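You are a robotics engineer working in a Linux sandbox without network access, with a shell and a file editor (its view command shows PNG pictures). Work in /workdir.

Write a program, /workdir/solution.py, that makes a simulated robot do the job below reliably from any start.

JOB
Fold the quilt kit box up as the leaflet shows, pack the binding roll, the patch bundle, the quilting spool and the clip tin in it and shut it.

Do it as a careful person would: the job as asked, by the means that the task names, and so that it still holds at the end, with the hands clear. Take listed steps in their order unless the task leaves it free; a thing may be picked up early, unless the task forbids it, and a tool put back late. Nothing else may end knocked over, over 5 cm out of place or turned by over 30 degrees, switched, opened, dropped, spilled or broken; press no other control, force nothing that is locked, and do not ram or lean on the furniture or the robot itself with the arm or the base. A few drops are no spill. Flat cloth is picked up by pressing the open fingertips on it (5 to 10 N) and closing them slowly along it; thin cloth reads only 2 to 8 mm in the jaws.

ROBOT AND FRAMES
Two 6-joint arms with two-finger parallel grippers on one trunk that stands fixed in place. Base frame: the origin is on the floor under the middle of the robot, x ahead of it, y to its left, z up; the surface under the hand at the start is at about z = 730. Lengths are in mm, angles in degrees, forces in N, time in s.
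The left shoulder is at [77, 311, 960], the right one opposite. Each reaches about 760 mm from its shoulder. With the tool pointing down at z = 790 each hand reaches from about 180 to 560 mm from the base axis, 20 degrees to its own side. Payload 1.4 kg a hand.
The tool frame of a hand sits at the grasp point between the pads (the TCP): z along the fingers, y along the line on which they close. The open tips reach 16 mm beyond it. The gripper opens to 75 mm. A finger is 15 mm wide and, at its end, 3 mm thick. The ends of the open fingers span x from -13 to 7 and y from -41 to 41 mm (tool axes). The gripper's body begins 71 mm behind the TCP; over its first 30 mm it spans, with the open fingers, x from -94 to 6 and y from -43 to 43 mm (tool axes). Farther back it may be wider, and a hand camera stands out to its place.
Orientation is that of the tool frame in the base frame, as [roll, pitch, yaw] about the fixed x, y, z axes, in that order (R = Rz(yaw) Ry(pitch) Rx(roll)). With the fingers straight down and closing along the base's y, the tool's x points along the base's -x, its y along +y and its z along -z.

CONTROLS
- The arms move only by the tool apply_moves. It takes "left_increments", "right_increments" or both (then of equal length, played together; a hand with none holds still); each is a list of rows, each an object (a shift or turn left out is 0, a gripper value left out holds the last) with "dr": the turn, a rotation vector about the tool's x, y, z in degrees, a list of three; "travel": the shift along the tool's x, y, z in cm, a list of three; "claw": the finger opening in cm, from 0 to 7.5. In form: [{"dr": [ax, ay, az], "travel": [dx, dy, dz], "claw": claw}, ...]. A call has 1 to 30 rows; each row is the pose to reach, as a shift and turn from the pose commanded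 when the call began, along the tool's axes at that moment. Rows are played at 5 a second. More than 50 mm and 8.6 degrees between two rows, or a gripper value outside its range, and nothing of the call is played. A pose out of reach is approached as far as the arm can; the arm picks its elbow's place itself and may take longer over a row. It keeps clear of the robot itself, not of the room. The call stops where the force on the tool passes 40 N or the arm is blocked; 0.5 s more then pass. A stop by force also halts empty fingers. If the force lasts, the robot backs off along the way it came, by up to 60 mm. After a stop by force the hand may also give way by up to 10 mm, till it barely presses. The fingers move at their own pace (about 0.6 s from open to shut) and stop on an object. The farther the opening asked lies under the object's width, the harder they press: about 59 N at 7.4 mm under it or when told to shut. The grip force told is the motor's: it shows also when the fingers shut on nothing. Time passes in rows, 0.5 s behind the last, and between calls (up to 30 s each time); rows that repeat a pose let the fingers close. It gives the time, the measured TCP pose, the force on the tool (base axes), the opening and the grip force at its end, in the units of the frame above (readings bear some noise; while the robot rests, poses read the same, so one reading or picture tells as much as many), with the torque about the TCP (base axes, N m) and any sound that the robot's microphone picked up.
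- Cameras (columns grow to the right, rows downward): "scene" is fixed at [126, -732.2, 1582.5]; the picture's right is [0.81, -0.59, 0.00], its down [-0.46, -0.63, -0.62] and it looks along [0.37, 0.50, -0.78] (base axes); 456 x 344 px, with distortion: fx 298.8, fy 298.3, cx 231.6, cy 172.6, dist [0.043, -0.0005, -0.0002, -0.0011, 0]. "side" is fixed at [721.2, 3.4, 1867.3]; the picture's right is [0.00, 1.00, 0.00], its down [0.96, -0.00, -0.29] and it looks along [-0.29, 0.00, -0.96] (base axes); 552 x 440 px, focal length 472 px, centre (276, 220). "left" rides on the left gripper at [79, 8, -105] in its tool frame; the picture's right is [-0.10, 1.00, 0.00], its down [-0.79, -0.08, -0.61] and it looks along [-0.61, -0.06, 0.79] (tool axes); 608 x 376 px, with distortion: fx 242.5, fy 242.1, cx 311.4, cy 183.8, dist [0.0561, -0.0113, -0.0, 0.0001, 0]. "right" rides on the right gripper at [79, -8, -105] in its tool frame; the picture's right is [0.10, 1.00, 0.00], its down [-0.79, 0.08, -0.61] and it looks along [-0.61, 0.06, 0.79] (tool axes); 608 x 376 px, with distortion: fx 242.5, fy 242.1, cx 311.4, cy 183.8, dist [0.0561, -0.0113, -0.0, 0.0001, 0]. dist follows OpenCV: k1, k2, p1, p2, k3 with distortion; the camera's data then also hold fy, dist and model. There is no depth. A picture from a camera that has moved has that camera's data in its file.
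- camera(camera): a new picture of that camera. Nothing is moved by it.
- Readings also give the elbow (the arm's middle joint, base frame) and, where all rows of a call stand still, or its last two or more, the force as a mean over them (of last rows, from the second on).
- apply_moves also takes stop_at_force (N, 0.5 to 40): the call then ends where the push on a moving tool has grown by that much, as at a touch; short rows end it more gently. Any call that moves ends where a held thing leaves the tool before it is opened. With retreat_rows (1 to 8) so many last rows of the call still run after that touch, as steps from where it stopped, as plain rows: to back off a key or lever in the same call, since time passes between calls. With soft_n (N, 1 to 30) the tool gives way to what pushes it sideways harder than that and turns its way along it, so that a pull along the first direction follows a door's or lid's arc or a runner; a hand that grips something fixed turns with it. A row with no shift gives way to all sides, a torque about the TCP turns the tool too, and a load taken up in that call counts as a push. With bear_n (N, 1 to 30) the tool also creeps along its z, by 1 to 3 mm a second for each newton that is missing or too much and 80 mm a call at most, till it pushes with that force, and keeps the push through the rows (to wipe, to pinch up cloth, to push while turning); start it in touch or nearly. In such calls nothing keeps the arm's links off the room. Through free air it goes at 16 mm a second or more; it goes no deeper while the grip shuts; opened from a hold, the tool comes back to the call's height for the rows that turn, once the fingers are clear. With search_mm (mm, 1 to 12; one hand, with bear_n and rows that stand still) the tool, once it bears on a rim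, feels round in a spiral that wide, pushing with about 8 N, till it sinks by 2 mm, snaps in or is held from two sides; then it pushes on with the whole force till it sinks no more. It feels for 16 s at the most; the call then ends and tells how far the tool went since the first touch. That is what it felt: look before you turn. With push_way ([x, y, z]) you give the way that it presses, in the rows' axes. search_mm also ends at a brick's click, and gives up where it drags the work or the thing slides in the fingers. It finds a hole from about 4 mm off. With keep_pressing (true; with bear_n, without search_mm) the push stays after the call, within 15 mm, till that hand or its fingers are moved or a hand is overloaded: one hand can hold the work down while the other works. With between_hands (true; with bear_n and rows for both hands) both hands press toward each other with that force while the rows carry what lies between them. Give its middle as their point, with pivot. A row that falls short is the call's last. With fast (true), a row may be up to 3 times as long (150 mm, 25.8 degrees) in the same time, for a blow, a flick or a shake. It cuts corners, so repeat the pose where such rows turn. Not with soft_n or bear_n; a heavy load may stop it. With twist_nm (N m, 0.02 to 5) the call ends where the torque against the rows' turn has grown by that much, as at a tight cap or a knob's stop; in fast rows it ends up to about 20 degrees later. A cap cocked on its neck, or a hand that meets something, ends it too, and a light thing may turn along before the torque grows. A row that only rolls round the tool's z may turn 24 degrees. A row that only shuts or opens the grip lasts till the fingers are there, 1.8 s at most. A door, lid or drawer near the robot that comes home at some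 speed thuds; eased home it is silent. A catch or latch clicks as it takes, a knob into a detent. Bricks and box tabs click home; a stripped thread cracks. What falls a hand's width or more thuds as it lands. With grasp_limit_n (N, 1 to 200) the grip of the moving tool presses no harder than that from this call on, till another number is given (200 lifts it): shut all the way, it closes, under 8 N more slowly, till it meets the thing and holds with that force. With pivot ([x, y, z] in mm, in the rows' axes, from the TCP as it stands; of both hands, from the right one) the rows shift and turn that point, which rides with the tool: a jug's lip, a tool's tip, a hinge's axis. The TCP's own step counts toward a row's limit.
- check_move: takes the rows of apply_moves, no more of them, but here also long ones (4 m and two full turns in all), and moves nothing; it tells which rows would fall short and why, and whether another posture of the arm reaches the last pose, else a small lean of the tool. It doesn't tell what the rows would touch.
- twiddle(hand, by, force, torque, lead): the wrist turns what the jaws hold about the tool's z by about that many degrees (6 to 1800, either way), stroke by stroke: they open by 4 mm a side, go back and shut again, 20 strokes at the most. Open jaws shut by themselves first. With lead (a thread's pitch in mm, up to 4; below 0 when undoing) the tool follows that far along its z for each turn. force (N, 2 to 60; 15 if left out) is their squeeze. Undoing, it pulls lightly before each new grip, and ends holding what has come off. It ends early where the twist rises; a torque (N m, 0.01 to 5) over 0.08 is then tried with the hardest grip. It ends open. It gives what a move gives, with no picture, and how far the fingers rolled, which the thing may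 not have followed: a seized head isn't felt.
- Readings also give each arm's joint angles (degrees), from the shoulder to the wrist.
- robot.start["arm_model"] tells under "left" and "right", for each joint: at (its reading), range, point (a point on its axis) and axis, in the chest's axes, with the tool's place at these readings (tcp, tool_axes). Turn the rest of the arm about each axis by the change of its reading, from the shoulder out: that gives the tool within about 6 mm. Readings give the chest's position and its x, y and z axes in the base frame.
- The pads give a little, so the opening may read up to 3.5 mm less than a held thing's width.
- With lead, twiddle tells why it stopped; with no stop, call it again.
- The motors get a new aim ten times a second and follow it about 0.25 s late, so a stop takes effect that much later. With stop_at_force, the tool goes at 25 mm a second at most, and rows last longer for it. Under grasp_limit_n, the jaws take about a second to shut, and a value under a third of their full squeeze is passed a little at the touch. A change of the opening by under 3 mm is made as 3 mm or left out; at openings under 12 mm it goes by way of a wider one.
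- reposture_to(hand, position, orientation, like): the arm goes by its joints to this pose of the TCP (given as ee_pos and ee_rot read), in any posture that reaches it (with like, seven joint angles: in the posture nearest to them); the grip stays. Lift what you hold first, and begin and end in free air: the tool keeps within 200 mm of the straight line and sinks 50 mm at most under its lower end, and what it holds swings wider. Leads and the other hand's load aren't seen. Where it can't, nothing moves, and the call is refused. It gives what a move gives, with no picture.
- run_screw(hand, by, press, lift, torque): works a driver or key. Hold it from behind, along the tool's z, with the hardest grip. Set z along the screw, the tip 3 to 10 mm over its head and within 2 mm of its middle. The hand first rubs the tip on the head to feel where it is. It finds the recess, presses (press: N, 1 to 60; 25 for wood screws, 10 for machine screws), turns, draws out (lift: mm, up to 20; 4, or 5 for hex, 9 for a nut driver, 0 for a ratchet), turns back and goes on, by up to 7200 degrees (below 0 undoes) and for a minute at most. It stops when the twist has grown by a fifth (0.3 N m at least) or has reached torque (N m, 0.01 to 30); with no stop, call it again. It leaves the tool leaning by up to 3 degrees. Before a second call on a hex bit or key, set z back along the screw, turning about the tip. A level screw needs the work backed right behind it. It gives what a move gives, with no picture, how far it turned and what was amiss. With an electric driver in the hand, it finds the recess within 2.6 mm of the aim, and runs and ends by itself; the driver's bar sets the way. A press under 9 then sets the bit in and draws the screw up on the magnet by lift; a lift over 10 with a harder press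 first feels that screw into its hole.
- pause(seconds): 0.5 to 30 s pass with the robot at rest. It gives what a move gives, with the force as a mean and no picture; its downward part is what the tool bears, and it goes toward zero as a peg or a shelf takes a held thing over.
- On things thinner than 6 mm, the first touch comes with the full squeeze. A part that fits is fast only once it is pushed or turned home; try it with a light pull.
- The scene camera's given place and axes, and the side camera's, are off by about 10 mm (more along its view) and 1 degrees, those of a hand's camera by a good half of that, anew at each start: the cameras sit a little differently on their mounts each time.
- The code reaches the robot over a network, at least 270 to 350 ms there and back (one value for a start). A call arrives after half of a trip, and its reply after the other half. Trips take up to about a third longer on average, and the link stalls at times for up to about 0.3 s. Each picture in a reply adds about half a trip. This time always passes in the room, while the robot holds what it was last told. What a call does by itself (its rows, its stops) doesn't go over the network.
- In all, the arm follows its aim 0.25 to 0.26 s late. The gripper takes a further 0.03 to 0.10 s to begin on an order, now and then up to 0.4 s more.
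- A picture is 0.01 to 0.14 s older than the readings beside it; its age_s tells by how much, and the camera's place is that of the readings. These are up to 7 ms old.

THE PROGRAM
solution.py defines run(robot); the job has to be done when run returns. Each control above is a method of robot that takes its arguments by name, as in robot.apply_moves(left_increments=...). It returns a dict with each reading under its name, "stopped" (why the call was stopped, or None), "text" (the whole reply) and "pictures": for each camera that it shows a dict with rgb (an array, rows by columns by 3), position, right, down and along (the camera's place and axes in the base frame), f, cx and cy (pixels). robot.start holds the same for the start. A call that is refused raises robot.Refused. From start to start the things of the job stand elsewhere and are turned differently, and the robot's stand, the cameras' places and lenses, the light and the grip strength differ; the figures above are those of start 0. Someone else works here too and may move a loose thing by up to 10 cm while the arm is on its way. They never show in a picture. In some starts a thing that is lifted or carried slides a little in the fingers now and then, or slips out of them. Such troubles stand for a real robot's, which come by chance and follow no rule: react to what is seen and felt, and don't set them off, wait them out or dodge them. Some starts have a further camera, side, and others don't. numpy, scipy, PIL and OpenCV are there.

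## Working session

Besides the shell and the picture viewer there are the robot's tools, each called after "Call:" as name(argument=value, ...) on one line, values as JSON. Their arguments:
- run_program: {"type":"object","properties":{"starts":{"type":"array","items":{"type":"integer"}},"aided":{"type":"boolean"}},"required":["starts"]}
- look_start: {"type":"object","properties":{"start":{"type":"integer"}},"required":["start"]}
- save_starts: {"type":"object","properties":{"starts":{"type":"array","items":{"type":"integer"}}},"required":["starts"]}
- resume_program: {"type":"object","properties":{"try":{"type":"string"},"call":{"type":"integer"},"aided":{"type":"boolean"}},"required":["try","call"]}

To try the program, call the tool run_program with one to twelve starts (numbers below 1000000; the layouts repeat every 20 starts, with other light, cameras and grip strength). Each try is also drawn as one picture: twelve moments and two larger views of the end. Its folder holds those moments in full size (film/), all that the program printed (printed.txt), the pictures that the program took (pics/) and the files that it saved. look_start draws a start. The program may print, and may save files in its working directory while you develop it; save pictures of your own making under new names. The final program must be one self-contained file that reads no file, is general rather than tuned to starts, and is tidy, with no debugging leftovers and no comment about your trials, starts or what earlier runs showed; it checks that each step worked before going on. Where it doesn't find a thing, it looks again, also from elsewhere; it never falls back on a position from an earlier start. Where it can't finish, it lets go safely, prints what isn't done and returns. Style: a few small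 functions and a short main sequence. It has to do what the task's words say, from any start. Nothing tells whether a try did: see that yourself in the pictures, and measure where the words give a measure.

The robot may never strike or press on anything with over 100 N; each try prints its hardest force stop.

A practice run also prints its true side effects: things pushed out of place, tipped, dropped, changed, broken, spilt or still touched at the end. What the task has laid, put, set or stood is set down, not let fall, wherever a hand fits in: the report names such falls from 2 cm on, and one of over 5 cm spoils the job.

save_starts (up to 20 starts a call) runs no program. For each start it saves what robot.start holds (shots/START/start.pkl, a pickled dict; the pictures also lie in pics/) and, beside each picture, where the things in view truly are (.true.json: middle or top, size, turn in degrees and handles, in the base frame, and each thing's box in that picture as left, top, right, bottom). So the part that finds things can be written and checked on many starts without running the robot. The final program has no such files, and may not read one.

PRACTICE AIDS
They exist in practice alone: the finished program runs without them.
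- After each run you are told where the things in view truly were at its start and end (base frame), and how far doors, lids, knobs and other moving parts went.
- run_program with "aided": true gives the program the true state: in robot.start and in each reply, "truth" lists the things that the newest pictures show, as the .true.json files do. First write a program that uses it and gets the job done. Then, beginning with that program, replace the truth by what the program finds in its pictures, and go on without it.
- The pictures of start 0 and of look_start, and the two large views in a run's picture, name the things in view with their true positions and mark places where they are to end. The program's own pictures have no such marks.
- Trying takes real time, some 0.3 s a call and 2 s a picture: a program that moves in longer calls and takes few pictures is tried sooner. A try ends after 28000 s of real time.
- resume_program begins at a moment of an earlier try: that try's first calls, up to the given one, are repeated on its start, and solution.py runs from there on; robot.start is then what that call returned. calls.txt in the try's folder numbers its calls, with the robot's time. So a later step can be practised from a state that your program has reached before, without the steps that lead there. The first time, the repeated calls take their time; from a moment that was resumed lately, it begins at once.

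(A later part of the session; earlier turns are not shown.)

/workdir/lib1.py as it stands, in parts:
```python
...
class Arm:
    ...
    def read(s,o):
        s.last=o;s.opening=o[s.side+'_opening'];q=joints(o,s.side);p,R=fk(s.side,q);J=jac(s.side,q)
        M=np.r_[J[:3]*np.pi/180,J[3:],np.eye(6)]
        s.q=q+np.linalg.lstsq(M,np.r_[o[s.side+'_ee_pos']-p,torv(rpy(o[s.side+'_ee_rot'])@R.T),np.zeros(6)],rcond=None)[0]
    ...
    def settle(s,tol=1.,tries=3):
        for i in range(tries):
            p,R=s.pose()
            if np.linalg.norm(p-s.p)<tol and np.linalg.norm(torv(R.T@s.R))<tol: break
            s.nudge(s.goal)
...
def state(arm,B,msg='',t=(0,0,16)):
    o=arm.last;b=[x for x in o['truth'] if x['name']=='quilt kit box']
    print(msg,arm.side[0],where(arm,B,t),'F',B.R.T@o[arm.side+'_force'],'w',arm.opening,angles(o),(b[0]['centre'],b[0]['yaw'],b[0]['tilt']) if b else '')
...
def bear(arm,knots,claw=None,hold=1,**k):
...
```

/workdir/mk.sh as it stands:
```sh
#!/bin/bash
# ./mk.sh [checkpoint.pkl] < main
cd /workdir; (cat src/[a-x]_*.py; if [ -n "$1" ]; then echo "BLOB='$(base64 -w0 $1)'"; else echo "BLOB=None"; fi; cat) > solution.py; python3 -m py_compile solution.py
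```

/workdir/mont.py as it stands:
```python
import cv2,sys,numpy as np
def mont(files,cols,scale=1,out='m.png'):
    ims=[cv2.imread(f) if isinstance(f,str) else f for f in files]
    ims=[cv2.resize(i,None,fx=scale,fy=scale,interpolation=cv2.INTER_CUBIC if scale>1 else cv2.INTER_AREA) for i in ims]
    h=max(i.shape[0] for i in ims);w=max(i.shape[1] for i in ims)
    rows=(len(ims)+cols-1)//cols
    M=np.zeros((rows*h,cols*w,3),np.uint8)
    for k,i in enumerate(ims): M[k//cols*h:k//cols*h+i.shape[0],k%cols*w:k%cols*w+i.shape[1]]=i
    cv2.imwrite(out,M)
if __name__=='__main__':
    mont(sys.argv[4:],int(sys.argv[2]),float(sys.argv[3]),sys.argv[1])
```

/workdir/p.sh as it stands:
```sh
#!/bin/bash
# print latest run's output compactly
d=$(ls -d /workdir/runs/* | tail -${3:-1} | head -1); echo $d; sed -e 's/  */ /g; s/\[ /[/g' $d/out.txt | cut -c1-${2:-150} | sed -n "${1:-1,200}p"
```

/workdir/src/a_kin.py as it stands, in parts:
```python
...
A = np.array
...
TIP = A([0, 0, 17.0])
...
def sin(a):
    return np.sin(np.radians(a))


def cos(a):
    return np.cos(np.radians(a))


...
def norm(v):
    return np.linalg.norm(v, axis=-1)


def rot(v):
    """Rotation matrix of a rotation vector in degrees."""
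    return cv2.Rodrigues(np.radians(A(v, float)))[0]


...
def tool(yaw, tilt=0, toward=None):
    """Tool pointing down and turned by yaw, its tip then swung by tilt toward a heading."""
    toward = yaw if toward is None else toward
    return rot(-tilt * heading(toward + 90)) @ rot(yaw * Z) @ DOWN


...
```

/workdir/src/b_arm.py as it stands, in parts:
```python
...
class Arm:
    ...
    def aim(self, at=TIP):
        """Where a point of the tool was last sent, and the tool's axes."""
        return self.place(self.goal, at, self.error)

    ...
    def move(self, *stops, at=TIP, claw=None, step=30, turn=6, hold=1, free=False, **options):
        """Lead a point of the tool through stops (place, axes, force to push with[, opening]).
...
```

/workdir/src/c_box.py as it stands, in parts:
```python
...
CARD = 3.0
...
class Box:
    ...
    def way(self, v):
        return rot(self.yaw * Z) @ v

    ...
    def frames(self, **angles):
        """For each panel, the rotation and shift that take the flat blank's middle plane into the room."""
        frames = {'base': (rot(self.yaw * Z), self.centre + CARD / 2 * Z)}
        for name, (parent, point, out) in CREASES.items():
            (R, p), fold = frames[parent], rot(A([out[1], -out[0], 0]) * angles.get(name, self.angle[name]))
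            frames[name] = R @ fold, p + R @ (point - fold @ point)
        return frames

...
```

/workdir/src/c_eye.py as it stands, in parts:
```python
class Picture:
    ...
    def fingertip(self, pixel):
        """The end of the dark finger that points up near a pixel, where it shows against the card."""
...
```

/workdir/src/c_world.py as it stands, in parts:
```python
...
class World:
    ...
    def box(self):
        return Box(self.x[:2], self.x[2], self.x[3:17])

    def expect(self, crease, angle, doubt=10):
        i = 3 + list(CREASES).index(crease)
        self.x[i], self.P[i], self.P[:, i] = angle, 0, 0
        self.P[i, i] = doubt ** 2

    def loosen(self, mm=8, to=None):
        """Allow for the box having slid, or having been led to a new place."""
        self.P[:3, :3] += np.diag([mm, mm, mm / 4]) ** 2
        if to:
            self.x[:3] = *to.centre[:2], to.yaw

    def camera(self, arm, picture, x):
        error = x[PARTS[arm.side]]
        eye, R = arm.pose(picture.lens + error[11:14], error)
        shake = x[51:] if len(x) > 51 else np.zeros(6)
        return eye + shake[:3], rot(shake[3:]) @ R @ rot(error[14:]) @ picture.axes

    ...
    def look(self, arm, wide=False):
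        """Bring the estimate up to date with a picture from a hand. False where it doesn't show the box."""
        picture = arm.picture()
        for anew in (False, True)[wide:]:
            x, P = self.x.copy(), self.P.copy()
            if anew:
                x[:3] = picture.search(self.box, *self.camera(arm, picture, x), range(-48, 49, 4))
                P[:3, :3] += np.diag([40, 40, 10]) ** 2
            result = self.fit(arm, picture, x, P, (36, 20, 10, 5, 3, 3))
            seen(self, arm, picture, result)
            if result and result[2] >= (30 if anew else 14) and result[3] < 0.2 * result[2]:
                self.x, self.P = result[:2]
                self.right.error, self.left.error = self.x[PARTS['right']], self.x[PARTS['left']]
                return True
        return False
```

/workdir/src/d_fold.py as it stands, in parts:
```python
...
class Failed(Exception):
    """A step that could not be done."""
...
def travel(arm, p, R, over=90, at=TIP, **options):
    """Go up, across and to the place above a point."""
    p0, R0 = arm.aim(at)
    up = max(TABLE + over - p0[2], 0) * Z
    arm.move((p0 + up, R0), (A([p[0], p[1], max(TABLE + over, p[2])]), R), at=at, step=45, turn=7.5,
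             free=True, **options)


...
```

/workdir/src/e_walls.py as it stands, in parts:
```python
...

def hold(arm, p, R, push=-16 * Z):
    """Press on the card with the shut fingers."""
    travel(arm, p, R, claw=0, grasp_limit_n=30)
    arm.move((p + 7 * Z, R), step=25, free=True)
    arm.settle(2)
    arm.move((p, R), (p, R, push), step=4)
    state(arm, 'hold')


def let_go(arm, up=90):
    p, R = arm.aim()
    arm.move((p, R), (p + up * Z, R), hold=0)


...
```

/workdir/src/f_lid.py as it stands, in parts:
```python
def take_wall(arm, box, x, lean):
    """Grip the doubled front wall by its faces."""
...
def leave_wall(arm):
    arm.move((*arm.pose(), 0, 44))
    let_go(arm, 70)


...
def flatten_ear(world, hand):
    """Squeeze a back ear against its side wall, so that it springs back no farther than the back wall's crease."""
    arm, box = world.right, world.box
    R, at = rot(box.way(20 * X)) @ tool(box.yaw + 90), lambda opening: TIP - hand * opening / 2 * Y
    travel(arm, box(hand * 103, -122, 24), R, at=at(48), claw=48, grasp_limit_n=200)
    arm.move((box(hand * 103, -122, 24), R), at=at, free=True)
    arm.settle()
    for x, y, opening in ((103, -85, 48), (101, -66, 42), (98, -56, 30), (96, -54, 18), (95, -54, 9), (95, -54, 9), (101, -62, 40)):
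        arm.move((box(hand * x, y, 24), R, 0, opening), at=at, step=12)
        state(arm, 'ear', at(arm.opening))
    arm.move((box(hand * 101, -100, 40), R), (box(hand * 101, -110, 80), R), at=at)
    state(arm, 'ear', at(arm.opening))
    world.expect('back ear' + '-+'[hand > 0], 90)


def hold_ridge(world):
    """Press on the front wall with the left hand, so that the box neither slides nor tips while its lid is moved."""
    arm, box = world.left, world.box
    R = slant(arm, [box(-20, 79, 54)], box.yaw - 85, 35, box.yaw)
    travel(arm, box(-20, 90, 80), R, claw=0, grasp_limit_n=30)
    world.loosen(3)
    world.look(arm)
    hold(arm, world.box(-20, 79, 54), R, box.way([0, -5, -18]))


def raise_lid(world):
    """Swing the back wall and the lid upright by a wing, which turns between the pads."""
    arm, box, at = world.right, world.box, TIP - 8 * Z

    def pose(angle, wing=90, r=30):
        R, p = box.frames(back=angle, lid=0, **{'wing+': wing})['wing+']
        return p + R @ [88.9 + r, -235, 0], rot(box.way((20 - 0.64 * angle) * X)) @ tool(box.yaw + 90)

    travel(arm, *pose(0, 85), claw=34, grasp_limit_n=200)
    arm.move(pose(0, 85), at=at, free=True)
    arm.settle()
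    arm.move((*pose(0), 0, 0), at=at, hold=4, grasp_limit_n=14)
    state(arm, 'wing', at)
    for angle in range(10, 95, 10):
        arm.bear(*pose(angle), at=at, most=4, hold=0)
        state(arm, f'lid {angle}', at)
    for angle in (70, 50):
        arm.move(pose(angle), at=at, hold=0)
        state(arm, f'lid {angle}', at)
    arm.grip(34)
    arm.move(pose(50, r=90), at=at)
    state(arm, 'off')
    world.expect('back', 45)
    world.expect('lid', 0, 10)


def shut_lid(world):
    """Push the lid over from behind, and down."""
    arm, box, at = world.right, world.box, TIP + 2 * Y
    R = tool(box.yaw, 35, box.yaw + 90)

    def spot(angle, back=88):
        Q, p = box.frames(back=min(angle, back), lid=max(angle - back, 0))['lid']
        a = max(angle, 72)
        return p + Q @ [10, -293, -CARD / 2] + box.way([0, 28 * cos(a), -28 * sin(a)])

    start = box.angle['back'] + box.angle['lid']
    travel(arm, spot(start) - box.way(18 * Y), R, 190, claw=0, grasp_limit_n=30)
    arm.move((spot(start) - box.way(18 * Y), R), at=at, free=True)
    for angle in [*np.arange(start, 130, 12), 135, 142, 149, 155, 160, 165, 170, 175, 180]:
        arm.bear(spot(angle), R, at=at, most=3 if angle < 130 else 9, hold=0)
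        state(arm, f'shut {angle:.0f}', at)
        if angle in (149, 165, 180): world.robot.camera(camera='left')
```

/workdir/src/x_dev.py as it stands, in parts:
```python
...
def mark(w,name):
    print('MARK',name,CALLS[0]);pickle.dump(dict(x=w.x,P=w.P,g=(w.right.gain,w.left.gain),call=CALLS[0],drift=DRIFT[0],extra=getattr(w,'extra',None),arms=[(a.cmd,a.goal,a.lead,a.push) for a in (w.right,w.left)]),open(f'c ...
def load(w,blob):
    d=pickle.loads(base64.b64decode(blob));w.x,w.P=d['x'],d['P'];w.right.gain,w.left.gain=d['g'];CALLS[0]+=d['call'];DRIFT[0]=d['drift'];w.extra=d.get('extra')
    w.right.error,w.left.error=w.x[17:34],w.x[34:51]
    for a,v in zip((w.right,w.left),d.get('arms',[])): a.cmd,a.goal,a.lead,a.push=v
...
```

View /workdir/m.png

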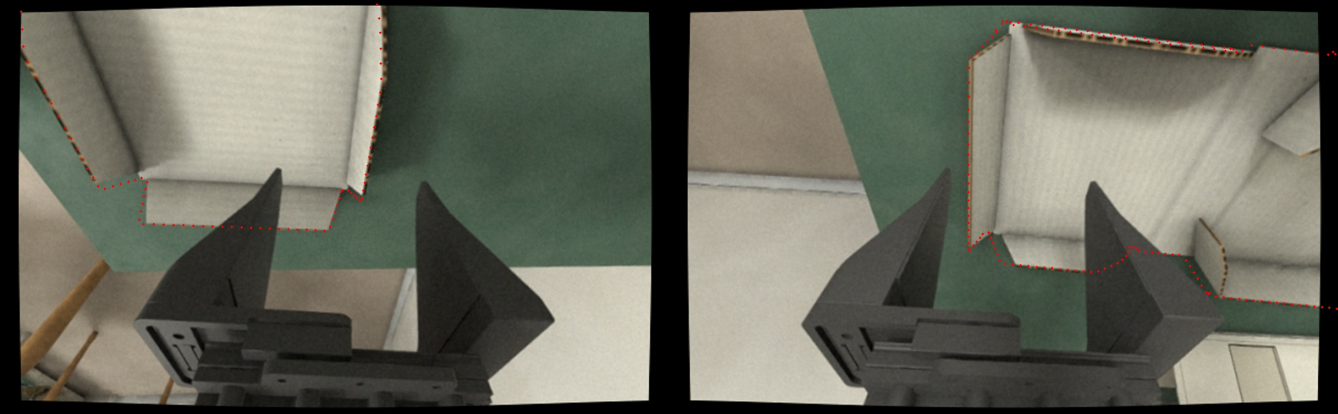

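```bash
cd /workdir && python3 - <<'EOF'
s=open('src/f_lid.py').read()
a=s.index('    travel(arm, box(hand * 103');b=s.index("    world.expect('back ear'")
s=s[:a]+'''    travel(arm, box(hand * 110, -122, 24), R, at=at(55), claw=55, grasp_limit_n=200)
    arm.move((box(hand * 110, -122, 24), R), at=at, free=True)
    arm.settle()
    for x, y, opening in ((110, -90, 55), (109, -68, 50), (100, -58, 32), (96, -54, 18), (95, -54, 9)):
        arm.move((box(hand * x, y, 24), R, 0, opening), at=at, step=12)
        state(arm, 'ear', at(arm.opening))
    arm.move(*[(box(hand * x, y, z), R, 0, 48) for x, y, z in ((106, -62, 24), (108, -100, 40), (108, -110, 80))], at=at)
    state(arm, 'ear', at(arm.opening))
'''+s[b:]
s=s.replace("-235, 0], rot(box.way((20 - 0.64 * angle) * X))","-225, 0], rot(box.way((20 - 0.5 * angle) * X))").replace("for angle in range(10, 95, 10):","for angle in range(8, 100, 11):").replace("for angle in (70, 50):","for angle in (75, 55, 40):").replace("pose(50, r=90)","pose(40, r=90)").replace("world.expect('back', 45)","world.expect('back', 35)")
s=s.replace("    arm.move((*pose(0), 0, 0), at=at, hold=4, grasp_limit_n=14)","    arm.move((*pose(0), 0, 0), at=at, hold=4, grasp_limit_n=12)").replace("pose(0, 85)","pose(0)")
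s=s.replace("R, 190, claw=0","tool(box.yaw, 15, box.yaw + 90), 170, claw=0")
s=s.replace("        if angle in (149, 165, 180)","        if norm(arm.pose(at)[0] - spot(angle)) > 25: print('JAM');world.robot.camera(camera='left');return False\n        if angle in (149, 165, 180)")+"    return True\n"
open('src/f_lid.py','w').write(s)
EOF
./mk.sh runs/073_start16/ck_shifted.pkl <<'EOF'
def main(w):
    R,L=w.right,w.left
    take_wall(L,w.box,-60,15);L.move((*L.aim(),-8*Z))
    flatten_ear(w,-1);flatten_ear(w,1);mark(w,'ears')
    raise_lid(w);mark(w,'lidup')
    leave_wall(L);travel(L,w.box(0,200,130),tool(-30),claw=75)
    travel(R,w.box(-60,-200,260),tool(-20),claw=75);w.loosen();w.look(R);mark(w,'lidup2')
    hold_ridge(w);mark(w,'ridge')
    ok=shut_lid(w);mark(w,'down')
    if not ok: return
    p,Q=L.aim();L.move((p,Q),(p+A([0,20,25]),Q),(p+A([0,120,90]),Q));state(L,'left off')
    p,Q=R.pose();R.move((p,Q,-16*Z),hold=3);state(R,'pressed');mark(w,'pressed')
    let_go(R,60);state(R,'up')
    travel(R,w.box(-30,-60,200),tool(0),claw=75);w.expect('back',88);w.expect('lid',85);w.loosen();w.look(R);state(R,'end')
EOF
```

```text
(no output)
```

Call:
resume_program(try="073_start16", call=513, aided=true)

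```text
start 16: the program ran to its end; ended at 1111 s after 79 calls; force stops 0; side effects: kit box roll is still touched; kit box lid is still touched; picture: runs/074_start16/film.png
truly, at the start (base frame, mm): quilt kit box middle [431.0, -170.0, 731.0], turned 176.0 degrees; binding roll middle [299.0, 189.0, 753.0], turned -90.0 degrees; quilt kit box inside top [431.0, -172.0, 733.0], turned 176.0 degrees; patch bundle middle [423.0, 125.0, 749.0], turned -86.0 degrees; quilting spool middle [326.0, 117.0, 755.0], turned -90.0 degrees; clip tin middle [401.0, 195.0, 747.0], turned -93.0 degrees; quilt kit box right front ear middle [321.0, -52.0, 731.0], turned to -0.0 degrees (shut 90.0, open 0.0); quilt kit box right side middle [313.0, -161.0, 731.0], turned to 0.0 degrees (shut 90.0, open 0.0); parts board middle [361.0, 157.0, 734.0], turned -90.0 degrees; quilt kit box front wall middle [439.0, -61.0, 731.0], turned to -0.0 degrees (shut 90.0, open 0.0); quilt kit box right back ear middle [305.0, -270.0, 731.0], turned to 0.0 degrees (shut 90.0, open 0.0); quilt kit box wall top middle [441.0, -33.0, 731.0], turned to -0.0 degrees (shut 90.0, open 0.0); quilt kit box inner wall middle [444.0, -5.0, 731.0], turned to -0.0 degrees (shut 90.0, open 0.0); quilt kit box back wall middle [423.0, -279.0, 731.0], turned to -0.0 degrees (shut 90.0, open 0.0); quilt kit box right lid wing middle [307.0, -378.0, 731.0], turned to 0.0 degrees (shut 90.0, open 0.0); quilt kit box left front ear middle [558.0, -69.0, 731.0], turned to -0.0 degrees (shut 90.0, open 0.0)
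truly, at the end (base frame, mm): quilt kit box middle [374.0, -136.0, 731.0], turned 179.0 degrees; binding roll middle [299.0, 189.0, 753.0], turned -90.0 degrees; quilt kit box inside top [374.0, -137.0, 733.0], turned 179.0 degrees; patch bundle middle [423.0, 125.0, 749.0], turned -86.0 degrees; quilting spool middle [326.0, 117.0, 755.0], turned -90.0 degrees; clip tin middle [401.0, 195.0, 747.0], turned -93.0 degrees; quilt kit box wall top middle [376.0, -56.0, 781.0], turned to 94.2 degrees (shut 90.0, open 0.0); quilt kit box lid middle [374.0, -140.0, 778.0], turned to 91.8 degrees (shut 90.0, open 0.0); quilt kit box front wall middle [376.0, -52.0, 757.0], turned to 90.4 degrees (shut 90.0, open 0.0); quilt kit box inner wall middle [376.0, -59.0, 756.0], turned to 85.6 degrees (shut 90.0, open 0.0); quilt kit box lid flap middle [376.0, -65.0, 754.0], turned to 98.5 degrees (shut 90.0, open 0.0); quilt kit box right front ear middle [312.0, -53.0, 756.0], turned to 89.9 degrees (shut 90.0, open 0.0); quilt kit box left lid wing middle [463.0, -140.0, 758.0], turned to 89.8 degrees (shut 90.0, open 0.0); quilt kit box left side middle [467.0, -138.0, 757.0], turned to 90.5 degrees (shut 90.0, open 0.0); quilt kit box right lid wing middle [285.0, -136.0, 758.0], turned to 88.9 degrees (shut 90.0, open 0.0); quilt kit box right side middle [281.0, -134.0, 757.0], turned to 90.4 degrees (shut 90.0, open 0.0)
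truly, parts that move: quilt kit box right front ear turns from 90 (shut) to 0 (open) degrees: -0 at the start, -0 to 90.9 on the way, 89.9 at the end; quilt kit box right side turns from 90 (shut) to 0 (open) degrees: 0 at the start, 0 to 90.5 on the way, 90.4 at the end; quilt kit box front wall turns from 90 (shut) to 0 (open) degrees: -0 at the start, -0 to 90.6 on the way, 90.4 at the end; quilt kit box right back ear turns from 90 (shut) to 0 (open) degrees: 0 at the start, 0 to 171.2 on the way, 91.3 at the end; quilt kit box wall top turns from 90 (shut) to 0 (open) degrees: -0 at the start, -0 to 94.2 on the way, 94.2 at the end; quilt kit box inner wall turns from 90 (shut) to 0 (open) degrees: -0 at the start, -0 to 91.5 on the way, 85.6 at the end; quilt kit box back wall turns from 90 (shut) to 0 (open) degrees: -0 at the start, -0.1 to 90.9 on the way, 90.9 at the end; quilt kit box right lid wing turns from 90 (shut) to 0 (open) degrees: 0 at the start, 0 to 163.6 on the way, 88.9 at the end
```

```bash
cd /workdir; ./p.sh 1,90 170 | cut -c1-170
```

```text
/workdir/runs/074_start16
519 wall l [-60.2 81.7 23.7] F [-7. 8. 2.] w 9.0 g 36 front=90 top=89 inner=91 tuck=97 side-=89 back ear-=70 wing-=89 side+=89 back ear+=66 wing+=93 d [0.1 0.7 -0.1] 
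523 ear r [-108.7 -90.4 24.2] F [-3. -2. 2.] w 55.0 g 0 back ear-=96 d [0.1 0.7 -0.1] 
524 ear r [-108.3 -70.4 24. ] F [-4. -3. 2.] w 48.8 g 0 back ear-=126 d [0.1 0.7 -0.1] 
525 ear r [-100.6 -61.5 23.3] F [-4. -3. 2.] w 32.4 g 0 back ear-=143 d [0.1 0.7 -0.1] 
526 ear r [-93.3 -57.1 23.8] F [6. -0. -2.] w 18.3 g 0 back ear-=157 d [0.1 0.7 0.4] 
527 ear r [-92. -55.9 23.7] F [6. -0. -4.] w 9.0 g 0 back ear-=171 d [1.1 1.7 0.4] 
528 ear r [-107.6 -110.6 79.8] F [-1. 2. -4.] w 47.6 g 0 back ear-=91 d [1.1 1.7 0.4] 
534 ear r [106.1 -91.9 23.3] F [-7. -2. 0.] w 54.6 g 0 back ear+=92 d [1.1 1.7 0.4] 
535 ear r [108.4 -71.4 25.4] F [-7. -3. 2.] w 51.5 g 0 back ear+=118 d [1.1 1.7 0.4] 
536 ear r [98.3 -64.7 25.6] F [-7. -3. 2.] w 31.6 g 0 back ear+=134 d [1.1 1.7 0.4] 
537 ear r [97.3 -62.7 26. ] F [-7. -2. 2.] w 17.9 g 1 back ear+=153 d [1.1 1.7 0.4] 
538 ear r [95.7 -62.5 26.6] F [-6. -3. 2.] w 7.8 g 0 back ear+=171 d [0.1 1.7 -0.1] 
539 ear r [107.2 -110.5 79. ] F [-1. 1. -4.] w 47.6 g 0 back ear+=91 d [0.1 1.7 -0.1] 
MARK ears 539
545 wing r [89.1 -225.4 32.1] F [-8. 1. 2.] w 2.7 g 14 wing+=90 d [0.1 1.7 -0.2] 
546 lid 8 r [89.5 -222.4 44.2] F [8. -3. -4.] w 2.7 g 15 back=4 d [0.1 1.7 -0.2] 
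547 lid 19 r [89.4 -211.2 70. ] F [4. -2. -6.] w 2.7 g 10 back=13 lid=2 d [0.1 1.7 -0.2] 1
548 lid 30 r [90.2 -192. 96. ] F [1. -1. -5.] w 3.1 g 12 back=23 lid=6 d [0.1 1.7 -0.1] 1
549 lid 41 r [90.1 -173.2 114.4] F [-0. -1. -5.] w 3.1 g 12 back=33 d [0.1 1.7 -0.1] 1
550 lid 52 r [90.1 -144.3 134.2] F [-8. -2. -4.] w 3.1 g 12 back=48 lid=4 d [0.1 1.7 -0.1] 1
551 lid 63 r [89.7 -123.1 142.2] F [-8. -4. -4.] w 2.7 g 12 back=57 d [0.1 1.7 -0.1] 1
552 lid 74 r [90.2 -96.3 147.3] F [-7. -5. -3.] w 3.1 g 12 back=68 d [1.1 2.7 0.4] 1
553 lid 85 r [90.3 -68.8 147.3] F [-7. -6. -2.] w 3.1 g 12 back=79 d [1.1 2.7 0.4] 1
554 lid 96 r [90.4 -42.3 141.9] F [-7. -9. -2.] w 3.1 g 11 back=90 d [1.1 2.7 0.4] 1
555 lid 75 r [87.7 -93.4 144.7] F [8. 3. 1.] w 2.7 g 11 back=69 lid=8 d [-0.9 0.7 -0.7] 
556 lid 55 r [87.7 -141.2 133.3] F [8. 2. 1.] w 2.7 g 11 back=49 d [-0.9 0.7 -0.7] 
557 lid 40 r [87.4 -173.5 115.4] F [8. 0. 1.] w 2.7 g 11 back=36 d [-0.9 0.7 -0.7] 
559 off r [89.1 -131.2 150.3] F [0. 0. -3.] w 33.5 g 0 back=31 lid=-0 d [-0.9 0.7 -0.7] 
MARK lidup 559
564 look r 131 0 [372.9 -136.9 -1.5] moved [-0.9 -0.4 -0.9] d [0.1 2.1 -0.3] tuck=92(97) wing-=83(89)
MARK lidup2 564
slant 35
566 look l 15 0 [372.1 -135.4 -1.6] moved [-0.8 1.5 -0.1] d [0.9 0.6 -0.2] tuck=92(97) wing-=81(89) back ear+=87(91)
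569 hold l [-18.3 78.8 54.5] F [-1. 6. 20.] w 0.0 g 11 front ear-=90 d [0.9 0.6 -0.2] 
MARK ridge 569
572 shut 29 r [4.5 -257.1 71.3] F [6. -5. -3.] w 0.0 g 11 d [0.9 0.6 -0.2] 
573 shut 41 r [15.4 -236.4 112.9] F [7. -5. -0.] w 0.0 g 11 d [0.9 0.6 -0.2] 
574 shut 53 r [11.8 -202.4 140.3] F [8. -3. -1.] w 0.0 g 11 lid=2 d [0.9 0.6 -0.2] 
575 shut 65 r [8.4 -164.9 163.6] F [7. -2. 0.] w 0.0 g 11 lid=3 d [0.9 0.6 -0.2] 
576 shut 77 r [8.8 -125.5 176.2] F [7. -4. -0.] w 0.0 g 11 d [0.9 0.6 -0.2] 
577 shut 89 r [9.5 -90.5 181.5] F [8. -2. 1.] w 0.0 g 11 lid=6 d [0.9 0.6 -0.2] 
578 shut 101 r [9.5 -62. 180.8] F [7. -2. 0.] w 0.0 g 12 lid=9 d [0.9 0.6 -0.2] 
579 shut 113 r [8.6 -37.7 173.3] F [7. -1. 1.] w 0.0 g 11 lid=20 d [0.9 0.6 -0.2] 
580 shut 125 r [9.1 -13.9 163. ] F [1. -1. 3.] w 0.0 g 11 lid=31 d [0.9 0.6 -0.2] 
581 shut 135 r [8.9 6.7 147.4] F [0. -0. 3.] w 0.0 g 11 lid=43 d [0.9 0.6 -0.2] 
582 shut 142 r [9.2 18.2 135.5] F [1. -0. 3.] w 0.0 g 11 lid=50 d [0.9 0.6 0.3] 
583 shut 149 r [10.4 27.7 122.6] F [0. -0. 3.] w 0.0 g 12 lid=57 d [0.9 0.6 0.3] 
585 shut 155 r [11.2 34.1 109.9] F [0. -1. 5.] w 0.0 g 11 lid=64 d [0.9 0.6 0.3] 
586 shut 160 r [11.8 37.7 99. ] F [0. -1. 4.] w 0.0 g 11 lid=69 d [0.9 0.6 0.3] 
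587 shut 165 r [12.2 41.1 87.3] F [1. -0. 4.] w 0.0 g 11 lid=74 d [0.9 0.6 0.3] 
589 shut 170 r [12.2 41.1 86.4] F [1. -3. 10.] w 0.0 g 11 top=91 inner=88 back=91 d [0.9 0.6 0.3] 
590 shut 175 r [12.3 41.2 85.8] F [-1. -9. 19.] w 0.0 g 11 top=94 inner=86 d [0.9 0.6 0.3] 
591 shut 180 r [12.1 41.7 86. ] F [-1. -14. 26.] w 0.0 g 11 d [0.9 0.6 0.3] 
JAM
MARK down 592
```

```bash
cd /workdir && python3 - <<'EOF'
s=open('src/f_lid.py').read()
s=s.replace("    def spot(angle, back=88):\n","    def spot(angle):\n        back = np.interp(angle, [125, 152, 169, 180], [88, 74, 74, 88])\n")
s=s.replace("        if angle in (149, 165, 180): world.robot.camera(camera='left')\n","")
open('src/f_lid.py','w').write(s)
EOF
./mk.sh runs/074_start16/ck_ridge.pkl <<'EOF'
def main(w):
    R,L=w.right,w.left
    ok=shut_lid(w);mark(w,'down')
    if not ok: return
    p,Q=L.aim();L.move((p,Q),(p+A([0,20,25]),Q),(p+A([0,120,90]),Q));state(L,'left off')
    p,Q=R.pose();R.move((p,Q,-14*Z),hold=3);state(R,'pressed');mark(w,'pressed')
    let_go(R,60);state(R,'up')
    travel(R,w.box(-30,-60,200),tool(0),claw=75);w.expect('back',88);w.expect('lid',85);w.loosen();w.look(R);state(R,'end')
EOF
```

```text
(no output)
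```

Call:
resume_program(try="074_start16", call=569, aided=true)

```text
start 16: the program ran to its end; ended at 1110 s after 21 calls; force stops 0; side effects: kit box roll is still touched; kit box lid is still touched; picture: runs/075_start16/film.png
truly, at the start (base frame, mm): quilt kit box middle [431.0, -170.0, 731.0], turned 176.0 degrees; binding roll middle [299.0, 189.0, 753.0], turned -90.0 degrees; quilt kit box inside top [431.0, -172.0, 733.0], turned 176.0 degrees; patch bundle middle [423.0, 125.0, 749.0], turned -86.0 degrees; quilting spool middle [326.0, 117.0, 755.0], turned -90.0 degrees; clip tin middle [401.0, 195.0, 747.0], turned -93.0 degrees; quilt kit box right front ear middle [321.0, -52.0, 731.0], turned to -0.0 degrees (shut 90.0, open 0.0); quilt kit box right side middle [313.0, -161.0, 731.0], turned to 0.0 degrees (shut 90.0, open 0.0); parts board middle [361.0, 157.0, 734.0], turned -90.0 degrees; quilt kit box front wall middle [439.0, -61.0, 731.0], turned to -0.0 degrees (shut 90.0, open 0.0); quilt kit box right back ear middle [305.0, -270.0, 731.0], turned to 0.0 degrees (shut 90.0, open 0.0); quilt kit box wall top middle [441.0, -33.0, 731.0], turned to -0.0 degrees (shut 90.0, open 0.0); quilt kit box inner wall middle [444.0, -5.0, 731.0], turned to -0.0 degrees (shut 90.0, open 0.0); quilt kit box back wall middle [423.0, -279.0, 731.0], turned to -0.0 degrees (shut 90.0, open 0.0); quilt kit box right lid wing middle [307.0, -378.0, 731.0], turned to 0.0 degrees (shut 90.0, open 0.0); quilt kit box left front ear middle [558.0, -69.0, 731.0], turned to -0.0 degrees (shut 90.0, open 0.0)
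truly, at the end (base frame, mm): quilt kit box middle [374.0, -136.0, 731.0], turned 179.0 degrees; binding roll middle [299.0, 189.0, 753.0], turned -90.0 degrees; quilt kit box inside top [374.0, -137.0, 733.0], turned 179.0 degrees; patch bundle middle [423.0, 125.0, 749.0], turned -86.0 degrees; quilting spool middle [326.0, 117.0, 755.0], turned -90.0 degrees; clip tin middle [401.0, 195.0, 747.0], turned -93.0 degrees; quilt kit box wall top middle [376.0, -55.0, 781.0], turned to 94.2 degrees (shut 90.0, open 0.0); quilt kit box lid middle [374.0, -140.0, 778.0], turned to 91.9 degrees (shut 90.0, open 0.0); quilt kit box front wall middle [376.0, -52.0, 757.0], turned to 90.3 degrees (shut 90.0, open 0.0); quilt kit box inner wall middle [376.0, -58.0, 756.0], turned to 85.5 degrees (shut 90.0, open 0.0); quilt kit box lid flap middle [376.0, -66.0, 754.0], turned to 99.5 degrees (shut 90.0, open 0.0); quilt kit box right front ear middle [312.0, -53.0, 756.0], turned to 89.8 degrees (shut 90.0, open 0.0); quilt kit box left lid wing middle [463.0, -140.0, 758.0], turned to 89.8 degrees (shut 90.0, open 0.0); quilt kit box left side middle [467.0, -138.0, 757.0], turned to 90.5 degrees (shut 90.0, open 0.0); quilt kit box right lid wing middle [284.0, -135.0, 758.0], turned to 88.9 degrees (shut 90.0, open 0.0); quilt kit box right side middle [281.0, -133.0, 757.0], turned to 90.4 degrees (shut 90.0, open 0.0)
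truly, parts that move: quilt kit box right front ear turns from 90 (shut) to 0 (open) degrees: -0 at the start, -0 to 89.8 on the way, 89.8 at the end; quilt kit box right side turns from 90 (shut) to 0 (open) degrees: 0 at the start, 0 to 90.5 on the way, 90.4 at the end; quilt kit box front wall turns from 90 (shut) to 0 (open) degrees: -0 at the start, -0 to 90.6 on the way, 90.3 at the end; quilt kit box right back ear turns from 90 (shut) to 0 (open) degrees: 0 at the start, 0 to 171.2 on the way, 91.3 at the end; quilt kit box wall top turns from 90 (shut) to 0 (open) degrees: -0 at the start, -0 to 94.2 on the way, 94.2 at the end; quilt kit box inner wall turns from 90 (shut) to 0 (open) degrees: -0 at the start, -0 to 91.5 on the way, 85.5 at the end; quilt kit box back wall turns from 90 (shut) to 0 (open) degrees: -0 at the start, -0.1 to 91.4 on the way, 91.4 at the end; quilt kit box right lid wing turns from 90 (shut) to 0 (open) degrees: 0 at the start, 0 to 89 on the way, 88.9 at the end
```

```bash
cd /workdir && ./p.sh 8,90 170 | cut -c1-170; cp $(ls runs/075*/v*.jpg | tail -1) m.jpg
```

```text
/workdir/runs/075_start16
579 shut 113 r [8.3 -36.2 172.7] F [8. -1. 1.] w 0.0 g 11 lid=21 d [0.9 0.6 -0.2] 
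580 shut 125 r [10.3 -13.9 161.8] F [1. -2. 2.] w 0.0 g 11 lid=32 d [0.9 0.6 -0.2] 
581 shut 135 r [10.1 2.1 149.2] F [1. -1. 4.] w 0.0 g 11 lid=41 d [0.9 0.6 -0.2] 
582 shut 142 r [11.2 11. 135.6] F [1. -1. 3.] w 0.0 g 12 lid=48 d [0.9 0.6 -0.2] 
583 shut 149 r [11.2 17.6 122.4] F [1. -0. 4.] w 0.0 g 11 lid=54 d [0.9 0.6 0.3] 
584 shut 155 r [11.1 22.2 108.7] F [2. -2. 4.] w 0.0 g 11 lid=62 d [0.9 0.6 0.3] 
585 shut 160 r [11.2 25.5 96.5] F [1. -1. 4.] w 0.0 g 11 lid=68 d [0.9 0.6 0.3] 
586 shut 165 r [11.2 27.8 84.8] F [1. -0. 4.] w 0.0 g 12 lid=74 d [0.9 0.6 0.3] 
587 shut 170 r [10.8 28.3 83.3] F [-3. -4. 12.] w 0.0 g 11 d [0.9 0.6 0.3] 
588 shut 175 r [10.9 29.2 82.7] F [-4. -12. 21.] w 0.0 g 11 top=94 inner=86 d [0.9 0.6 0.3] 
589 shut 180 r [10.7 29.9 82.3] F [-5. -18. 28.] w 0.0 g 11 d [0.9 0.6 0.3] 
JAM
MARK down 590ls: cannot access 'runs/075*/v*.jpg': No such file or directory
cp: missing destination file operand after 'm.jpg'
Try 'cp --help' for more information.
```

View /workdir/m.jpg

```text
The path /workdir/m.jpg does not exist. Please provide a valid path.
```

```bash
cd /workdir && python3 - <<'EOF'
s=open('src/e_walls.py').read()
a=s.index('def hold(');b=s.index('def let_go')
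s=s[:a]+'''def hold(arm, p, R, push=-16 * Z, opening=0):
    """Press on the card with a fingertip."""
    at = TIP + opening / 2 * Y
    travel(arm, p, R, at=at, claw=opening, grasp_limit_n=30)
    arm.move((p + 7 * Z, R), at=at, step=25, free=True)
    arm.settle(1.5)
    arm.move((p, R), (p, R, push), at=at, step=4)
    state(arm, 'hold', at)


'''+s[b:]
open('src/e_walls.py','w').write(s)
s=open('src/f_lid.py').read()
s=s.replace("hold(arm, world.box(-20, 79, 54), R, box.way([0, -5, -18]))","hold(arm, world.box(-20, 79, 54), R, box.way([0, -4, -16]), 9)").replace("R, claw=0, grasp_limit_n=30)\n    world.loosen(3)","R, claw=9, grasp_limit_n=30)\n    world.loosen(3)")
a=s.index('def shut_lid')
s=s[:a]+'''def on_lid(box, angle):
    """Where the fingertip goes behind the lid when that has been swung by an angle in all."""
    R, p = box.frames(back=min(angle, 88), lid=max(angle - 88, 0))['lid']
    a = max(angle, 72)
    return p + R @ [10, -293, -CARD / 2] + box.way([0, 28 * cos(a), -28 * sin(a)])


def push_lid(arm, box, angles):
    for angle in angles:
        arm.bear(on_lid(box, angle), tool(box.yaw, 35, box.yaw + 90), most=3 if angle < 130 else 6, hold=0)
        state(arm, f'shut {angle:.0f}')
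        if angle > 120 and norm(arm.pose()[0] - on_lid(box, angle)) > 12:
            raise Failed('the lid is stuck')


def shut_lid(world):
    """Push the lid over from behind, its tuck sliding down a finger of the left hand into the box."""
    arm, box = world.right, world.box
    start = box.angle['back'] + box.angle['lid']
    behind = on_lid(box, start) - box.way(22 * Y)
    travel(arm, behind, tool(box.yaw, 15, box.yaw + 90), 170, claw=0, grasp_limit_n=30)
    arm.move((behind, tool(box.yaw, 35, box.yaw + 90)), free=True)
    push_lid(arm, box, [*np.arange(start, 125, 12), 130, 136, 144, 152, 158, 162, 166, 170])
    p, R = world.left.aim()
    world.left.move((p, R), (p + box.way([0, 10, 10]), R), (p + box.way([0, 110, 100]), R))
    state(world.left, 'left off')
    push_lid(arm, box, [175, 180])
'''
open('src/f_lid.py','w').write(s)
EOF
./mk.sh runs/074_start16/ck_lidup2.pkl <<'EOF'
def main(w):
    R,L=w.right,w.left
    hold_ridge(w);mark(w,'ridge')
    shut_lid(w);mark(w,'down')
    let_go(R,60);state(R,'up')
    travel(R,w.box(-30,-60,200),tool(0),claw=75);w.expect('back',88);w.expect('lid',85);w.loosen();w.look(R);state(R,'end')
EOF
```

```text
(no output)
```

Call:
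resume_program(try="074_start16", call=564, aided=true)

```text
start 16: the program ran to its end; ended at 1120 s after 31 calls; force stops 0; side effects: none; picture: runs/076_start16/film.png
truly, at the start (base frame, mm): quilt kit box middle [431.0, -170.0, 731.0], turned 176.0 degrees; binding roll middle [299.0, 189.0, 753.0], turned -90.0 degrees; quilt kit box inside top [431.0, -172.0, 733.0], turned 176.0 degrees; patch bundle middle [423.0, 125.0, 749.0], turned -86.0 degrees; quilting spool middle [326.0, 117.0, 755.0], turned -90.0 degrees; clip tin middle [401.0, 195.0, 747.0], turned -93.0 degrees; quilt kit box right front ear middle [321.0, -52.0, 731.0], turned to -0.0 degrees (shut 90.0, open 0.0); quilt kit box right side middle [313.0, -161.0, 731.0], turned to 0.0 degrees (shut 90.0, open 0.0); parts board middle [361.0, 157.0, 734.0], turned -90.0 degrees; quilt kit box front wall middle [439.0, -61.0, 731.0], turned to -0.0 degrees (shut 90.0, open 0.0); quilt kit box right back ear middle [305.0, -270.0, 731.0], turned to 0.0 degrees (shut 90.0, open 0.0); quilt kit box wall top middle [441.0, -33.0, 731.0], turned to -0.0 degrees (shut 90.0, open 0.0); quilt kit box inner wall middle [444.0, -5.0, 731.0], turned to -0.0 degrees (shut 90.0, open 0.0); quilt kit box back wall middle [423.0, -279.0, 731.0], turned to -0.0 degrees (shut 90.0, open 0.0); quilt kit box right lid wing middle [307.0, -378.0, 731.0], turned to 0.0 degrees (shut 90.0, open 0.0); quilt kit box left front ear middle [558.0, -69.0, 731.0], turned to -0.0 degrees (shut 90.0, open 0.0)
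truly, at the end (base frame, mm): quilt kit box middle [375.0, -133.0, 731.0], turned 178.0 degrees; binding roll middle [299.0, 189.0, 753.0], turned -90.0 degrees; quilt kit box inside top [375.0, -134.0, 733.0], turned 178.0 degrees; patch bundle middle [423.0, 125.0, 749.0], turned -86.0 degrees; quilting spool middle [326.0, 117.0, 755.0], turned -90.0 degrees; clip tin middle [401.0, 195.0, 747.0], turned -93.0 degrees; quilt kit box lid flap middle [373.0, -191.0, 917.0], turned to 97.0 degrees (shut 90.0, open 0.0); quilt kit box lid middle [372.0, -229.0, 848.0], turned to 52.1 degrees (shut 90.0, open 0.0); quilt kit box right lid wing middle [283.0, -207.0, 846.0], turned to 88.8 degrees (shut 90.0, open 0.0); quilt kit box left lid wing middle [461.0, -212.0, 846.0], turned to 89.8 degrees (shut 90.0, open 0.0); quilt kit box wall top middle [377.0, -52.0, 782.0], turned to 89.1 degrees (shut 90.0, open 0.0); quilt kit box front wall middle [377.0, -48.0, 757.0], turned to 89.4 degrees (shut 90.0, open 0.0); quilt kit box inner wall middle [377.0, -55.0, 757.0], turned to 90.1 degrees (shut 90.0, open 0.0); quilt kit box right front ear middle [313.0, -50.0, 756.0], turned to 89.6 degrees (shut 90.0, open 0.0); parts board middle [361.0, 157.0, 734.0], turned -90.0 degrees; quilt kit box right back ear middle [307.0, -212.0, 756.0], turned to 89.2 degrees (shut 90.0, open 0.0)
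truly, parts that move: quilt kit box right front ear turns from 90 (shut) to 0 (open) degrees: -0 at the start, -0 to 90.4 on the way, 89.6 at the end; quilt kit box right side turns from 90 (shut) to 0 (open) degrees: 0 at the start, 0 to 90.5 on the way, 90.5 at the end; quilt kit box front wall turns from 90 (shut) to 0 (open) degrees: -0 at the start, -0 to 90.6 on the way, 89.4 at the end; quilt kit box right back ear turns from 90 (shut) to 0 (open) degrees: 0 at the start, 0 to 171.2 on the way, 89.2 at the end; quilt kit box wall top turns from 90 (shut) to 0 (open) degrees: -0 at the start, -0 to 90.1 on the way, 89.1 at the end; quilt kit box inner wall turns from 90 (shut) to 0 (open) degrees: -0 at the start, -0 to 91.5 on the way, 90.1 at the end; quilt kit box back wall turns from 90 (shut) to 0 (open) degrees: -0 at the start, -0.1 to 90.2 on the way, 30.5 at the end; quilt kit box right lid wing turns from 90 (shut) to 0 (open) degrees: 0 at the start, 0 to 89 on the way, 88.8 at the end
```

```bash
cd /workdir && ./p.sh 11,90 170 | cut -c1-170; cp $(ls runs/076*/v*.jpg | tail -1) m.jpg
```

```text
/workdir/runs/076_start16
580 shut 101 r [8.2 -63.4 180.2] F [7. -1. 0.] w 0.0 g 11 lid=9 d [0.5 0.7 -0.2] 
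581 shut 113 r [8.4 -37.6 173.8] F [6. -1. 1.] w 0.0 g 10 lid=20 d [0.5 0.7 -0.2] 
582 shut 130 r [10.1 -2.7 155.5] F [2. -2. 3.] w 0.0 g 11 lid=37 d [0.5 0.7 -0.2] 
583 shut 136 r [10.4 8.3 147.3] F [1. -2. 3.] w 0.0 g 10 lid=43 d [0.5 0.7 -0.2] 
584 shut 144 r [10.2 21.7 132.6] F [1. -1. 3.] w 0.0 g 11 lid=52 d [0.5 0.7 -0.2] 
585 shut 152 r [10.4 32.2 116.7] F [2. -1. 4.] w 0.0 g 11 lid=60 d [0.5 0.7 -0.2] 
586 shut 158 r [10.9 36.6 103.3] F [1. -2. 4.] w 0.0 g 11 lid=66 d [0.5 0.7 -0.2] 
587 shut 162 r [11.3 37. 102.4] F [0. -3. 10.] w 0.0 g 11 d [0.5 0.7 -0.2] 
588 shut 166 r [11.6 41.2 84.6] F [1. -2. 5.] w 0.0 g 11 lid=75 tuck=109 d [0.5 0.7 0.3] 
589 shut 170 r [12. 42.3 74.7] F [-1. -2. 6.] w 0.0 g 11 lid=80 tuck=115 d [0.5 0.7 0.3] 
590 left off l [-20.3 186. 154.3] F [-1. -0. -4.] w 8.2 g 0 lid=82 tuck=97 d [0.5 0.7 0.3] 
591 shut 175 r [11.1 43.5 60. ] F [1. -1. 3.] w 0.0 g 11 lid=87 d [0.5 0.7 0.3] 
592 shut 180 r [10.3 43.4 49.5] F [1. -0. 4.] w 0.0 g 11 lid=92 d [0.5 0.7 0.3] 
MARK down 592
593 up r [18.9 46.2 114.8] F [-0. -0. -2.] w 0.0 g 11 lid=70 d [2.5 5.7 -0.3] 
595 look r 86 17 [372.3 -131.6 -1.8] moved [-0.2 3.9 -0.2] d [1.7 -0.2 -0.1] lid=102(52) tuck=92(97) wing-=81(89) back ear+=87(91)
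595 end r [-28.5 -62.1 201.4] F [-1. -2. -3.] w 74.9 g 0 lid=52 back ear-=89 d [1.7 -0.2 -0.1] 
```

View /workdir/m.jpg

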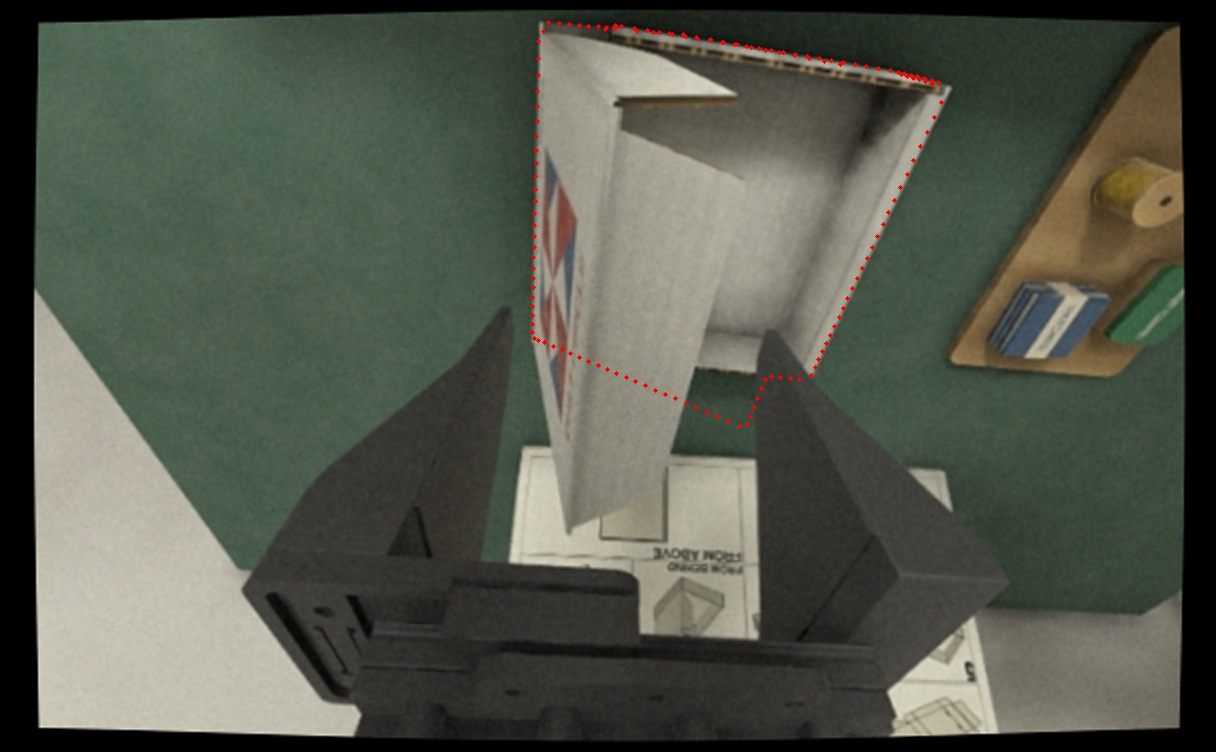

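```bash
cd /workdir; python3 - <<'EOF'
import pickle
for r in ('074','075','076'):
    L=pickle.load(open(f'runs/{r}_start16/log.pkl','rb'));print(r,[(i,e['o'].get('heard')) for i,e in enumerate(L) if e['o'].get('heard')])
EOF
ls pics | head; ls runs/00[1-6]*/ | head -40; python3 - <<'EOF'
import cv2
im=cv2.imread('shots/16/pics/000_left.png');print(im.shape)
a=cv2.rotate(im[200:376,120:370],cv2.ROTATE_180)
im2=cv2.imread('runs/069_start16/pics/510_right.png');b=cv2.rotate(im2[180:376,420:608],cv2.ROTATE_180)
from mont import mont
mont([a,b],2,3)
EOF
```

```text
074 []
075 []
076 []
runs/002_start10/:
calls.txt
film.png
printed.txt
solution.py

runs/003_start10/:
calls.txt
film.png
printed.txt
solution.py

runs/004_start16/:
calls.txt
film.png
log.pkl
printed.txt
solution.py

runs/004_start7/:
calls.txt
film.png
log.pkl
printed.txt
solution.py

runs/004_start8/:
calls.txt
film.png
log.pkl
printed.txt
solution.py

runs/005_start7/:
calls.txt
film.png
printed.txt
solution.py

runs/006_start7/:
(376, 608, 3)
```

```bash
cd /workdir && ./mk.sh runs/076_start16/ck_down.pkl <<'EOF'
def main(w):
    R,L=w.right,w.left
    p,Q=R.pose()
    for f in (8,16,24,30):
        R.move((p,Q,-f*Z),hold=3);state(R,'press');print([TRUTH[k]['now'] for k in('back','lid','tuck','wing-','wing+') if k in TRUTH],R.clicks)
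    R.move((p,Q,-20*Z+8*Y),hold=3);state(R,'press')
    let_go(R,40);state(R,'up');print(R.clicks)
    for pos,Q in (((470,60,900),tool(-25,55)),((500,20,880),tool(-30,65))):
        travel(L,A(pos),Q,150,claw=75);w.robot.camera(camera='left')
EOF
```

```text
(no output)
```

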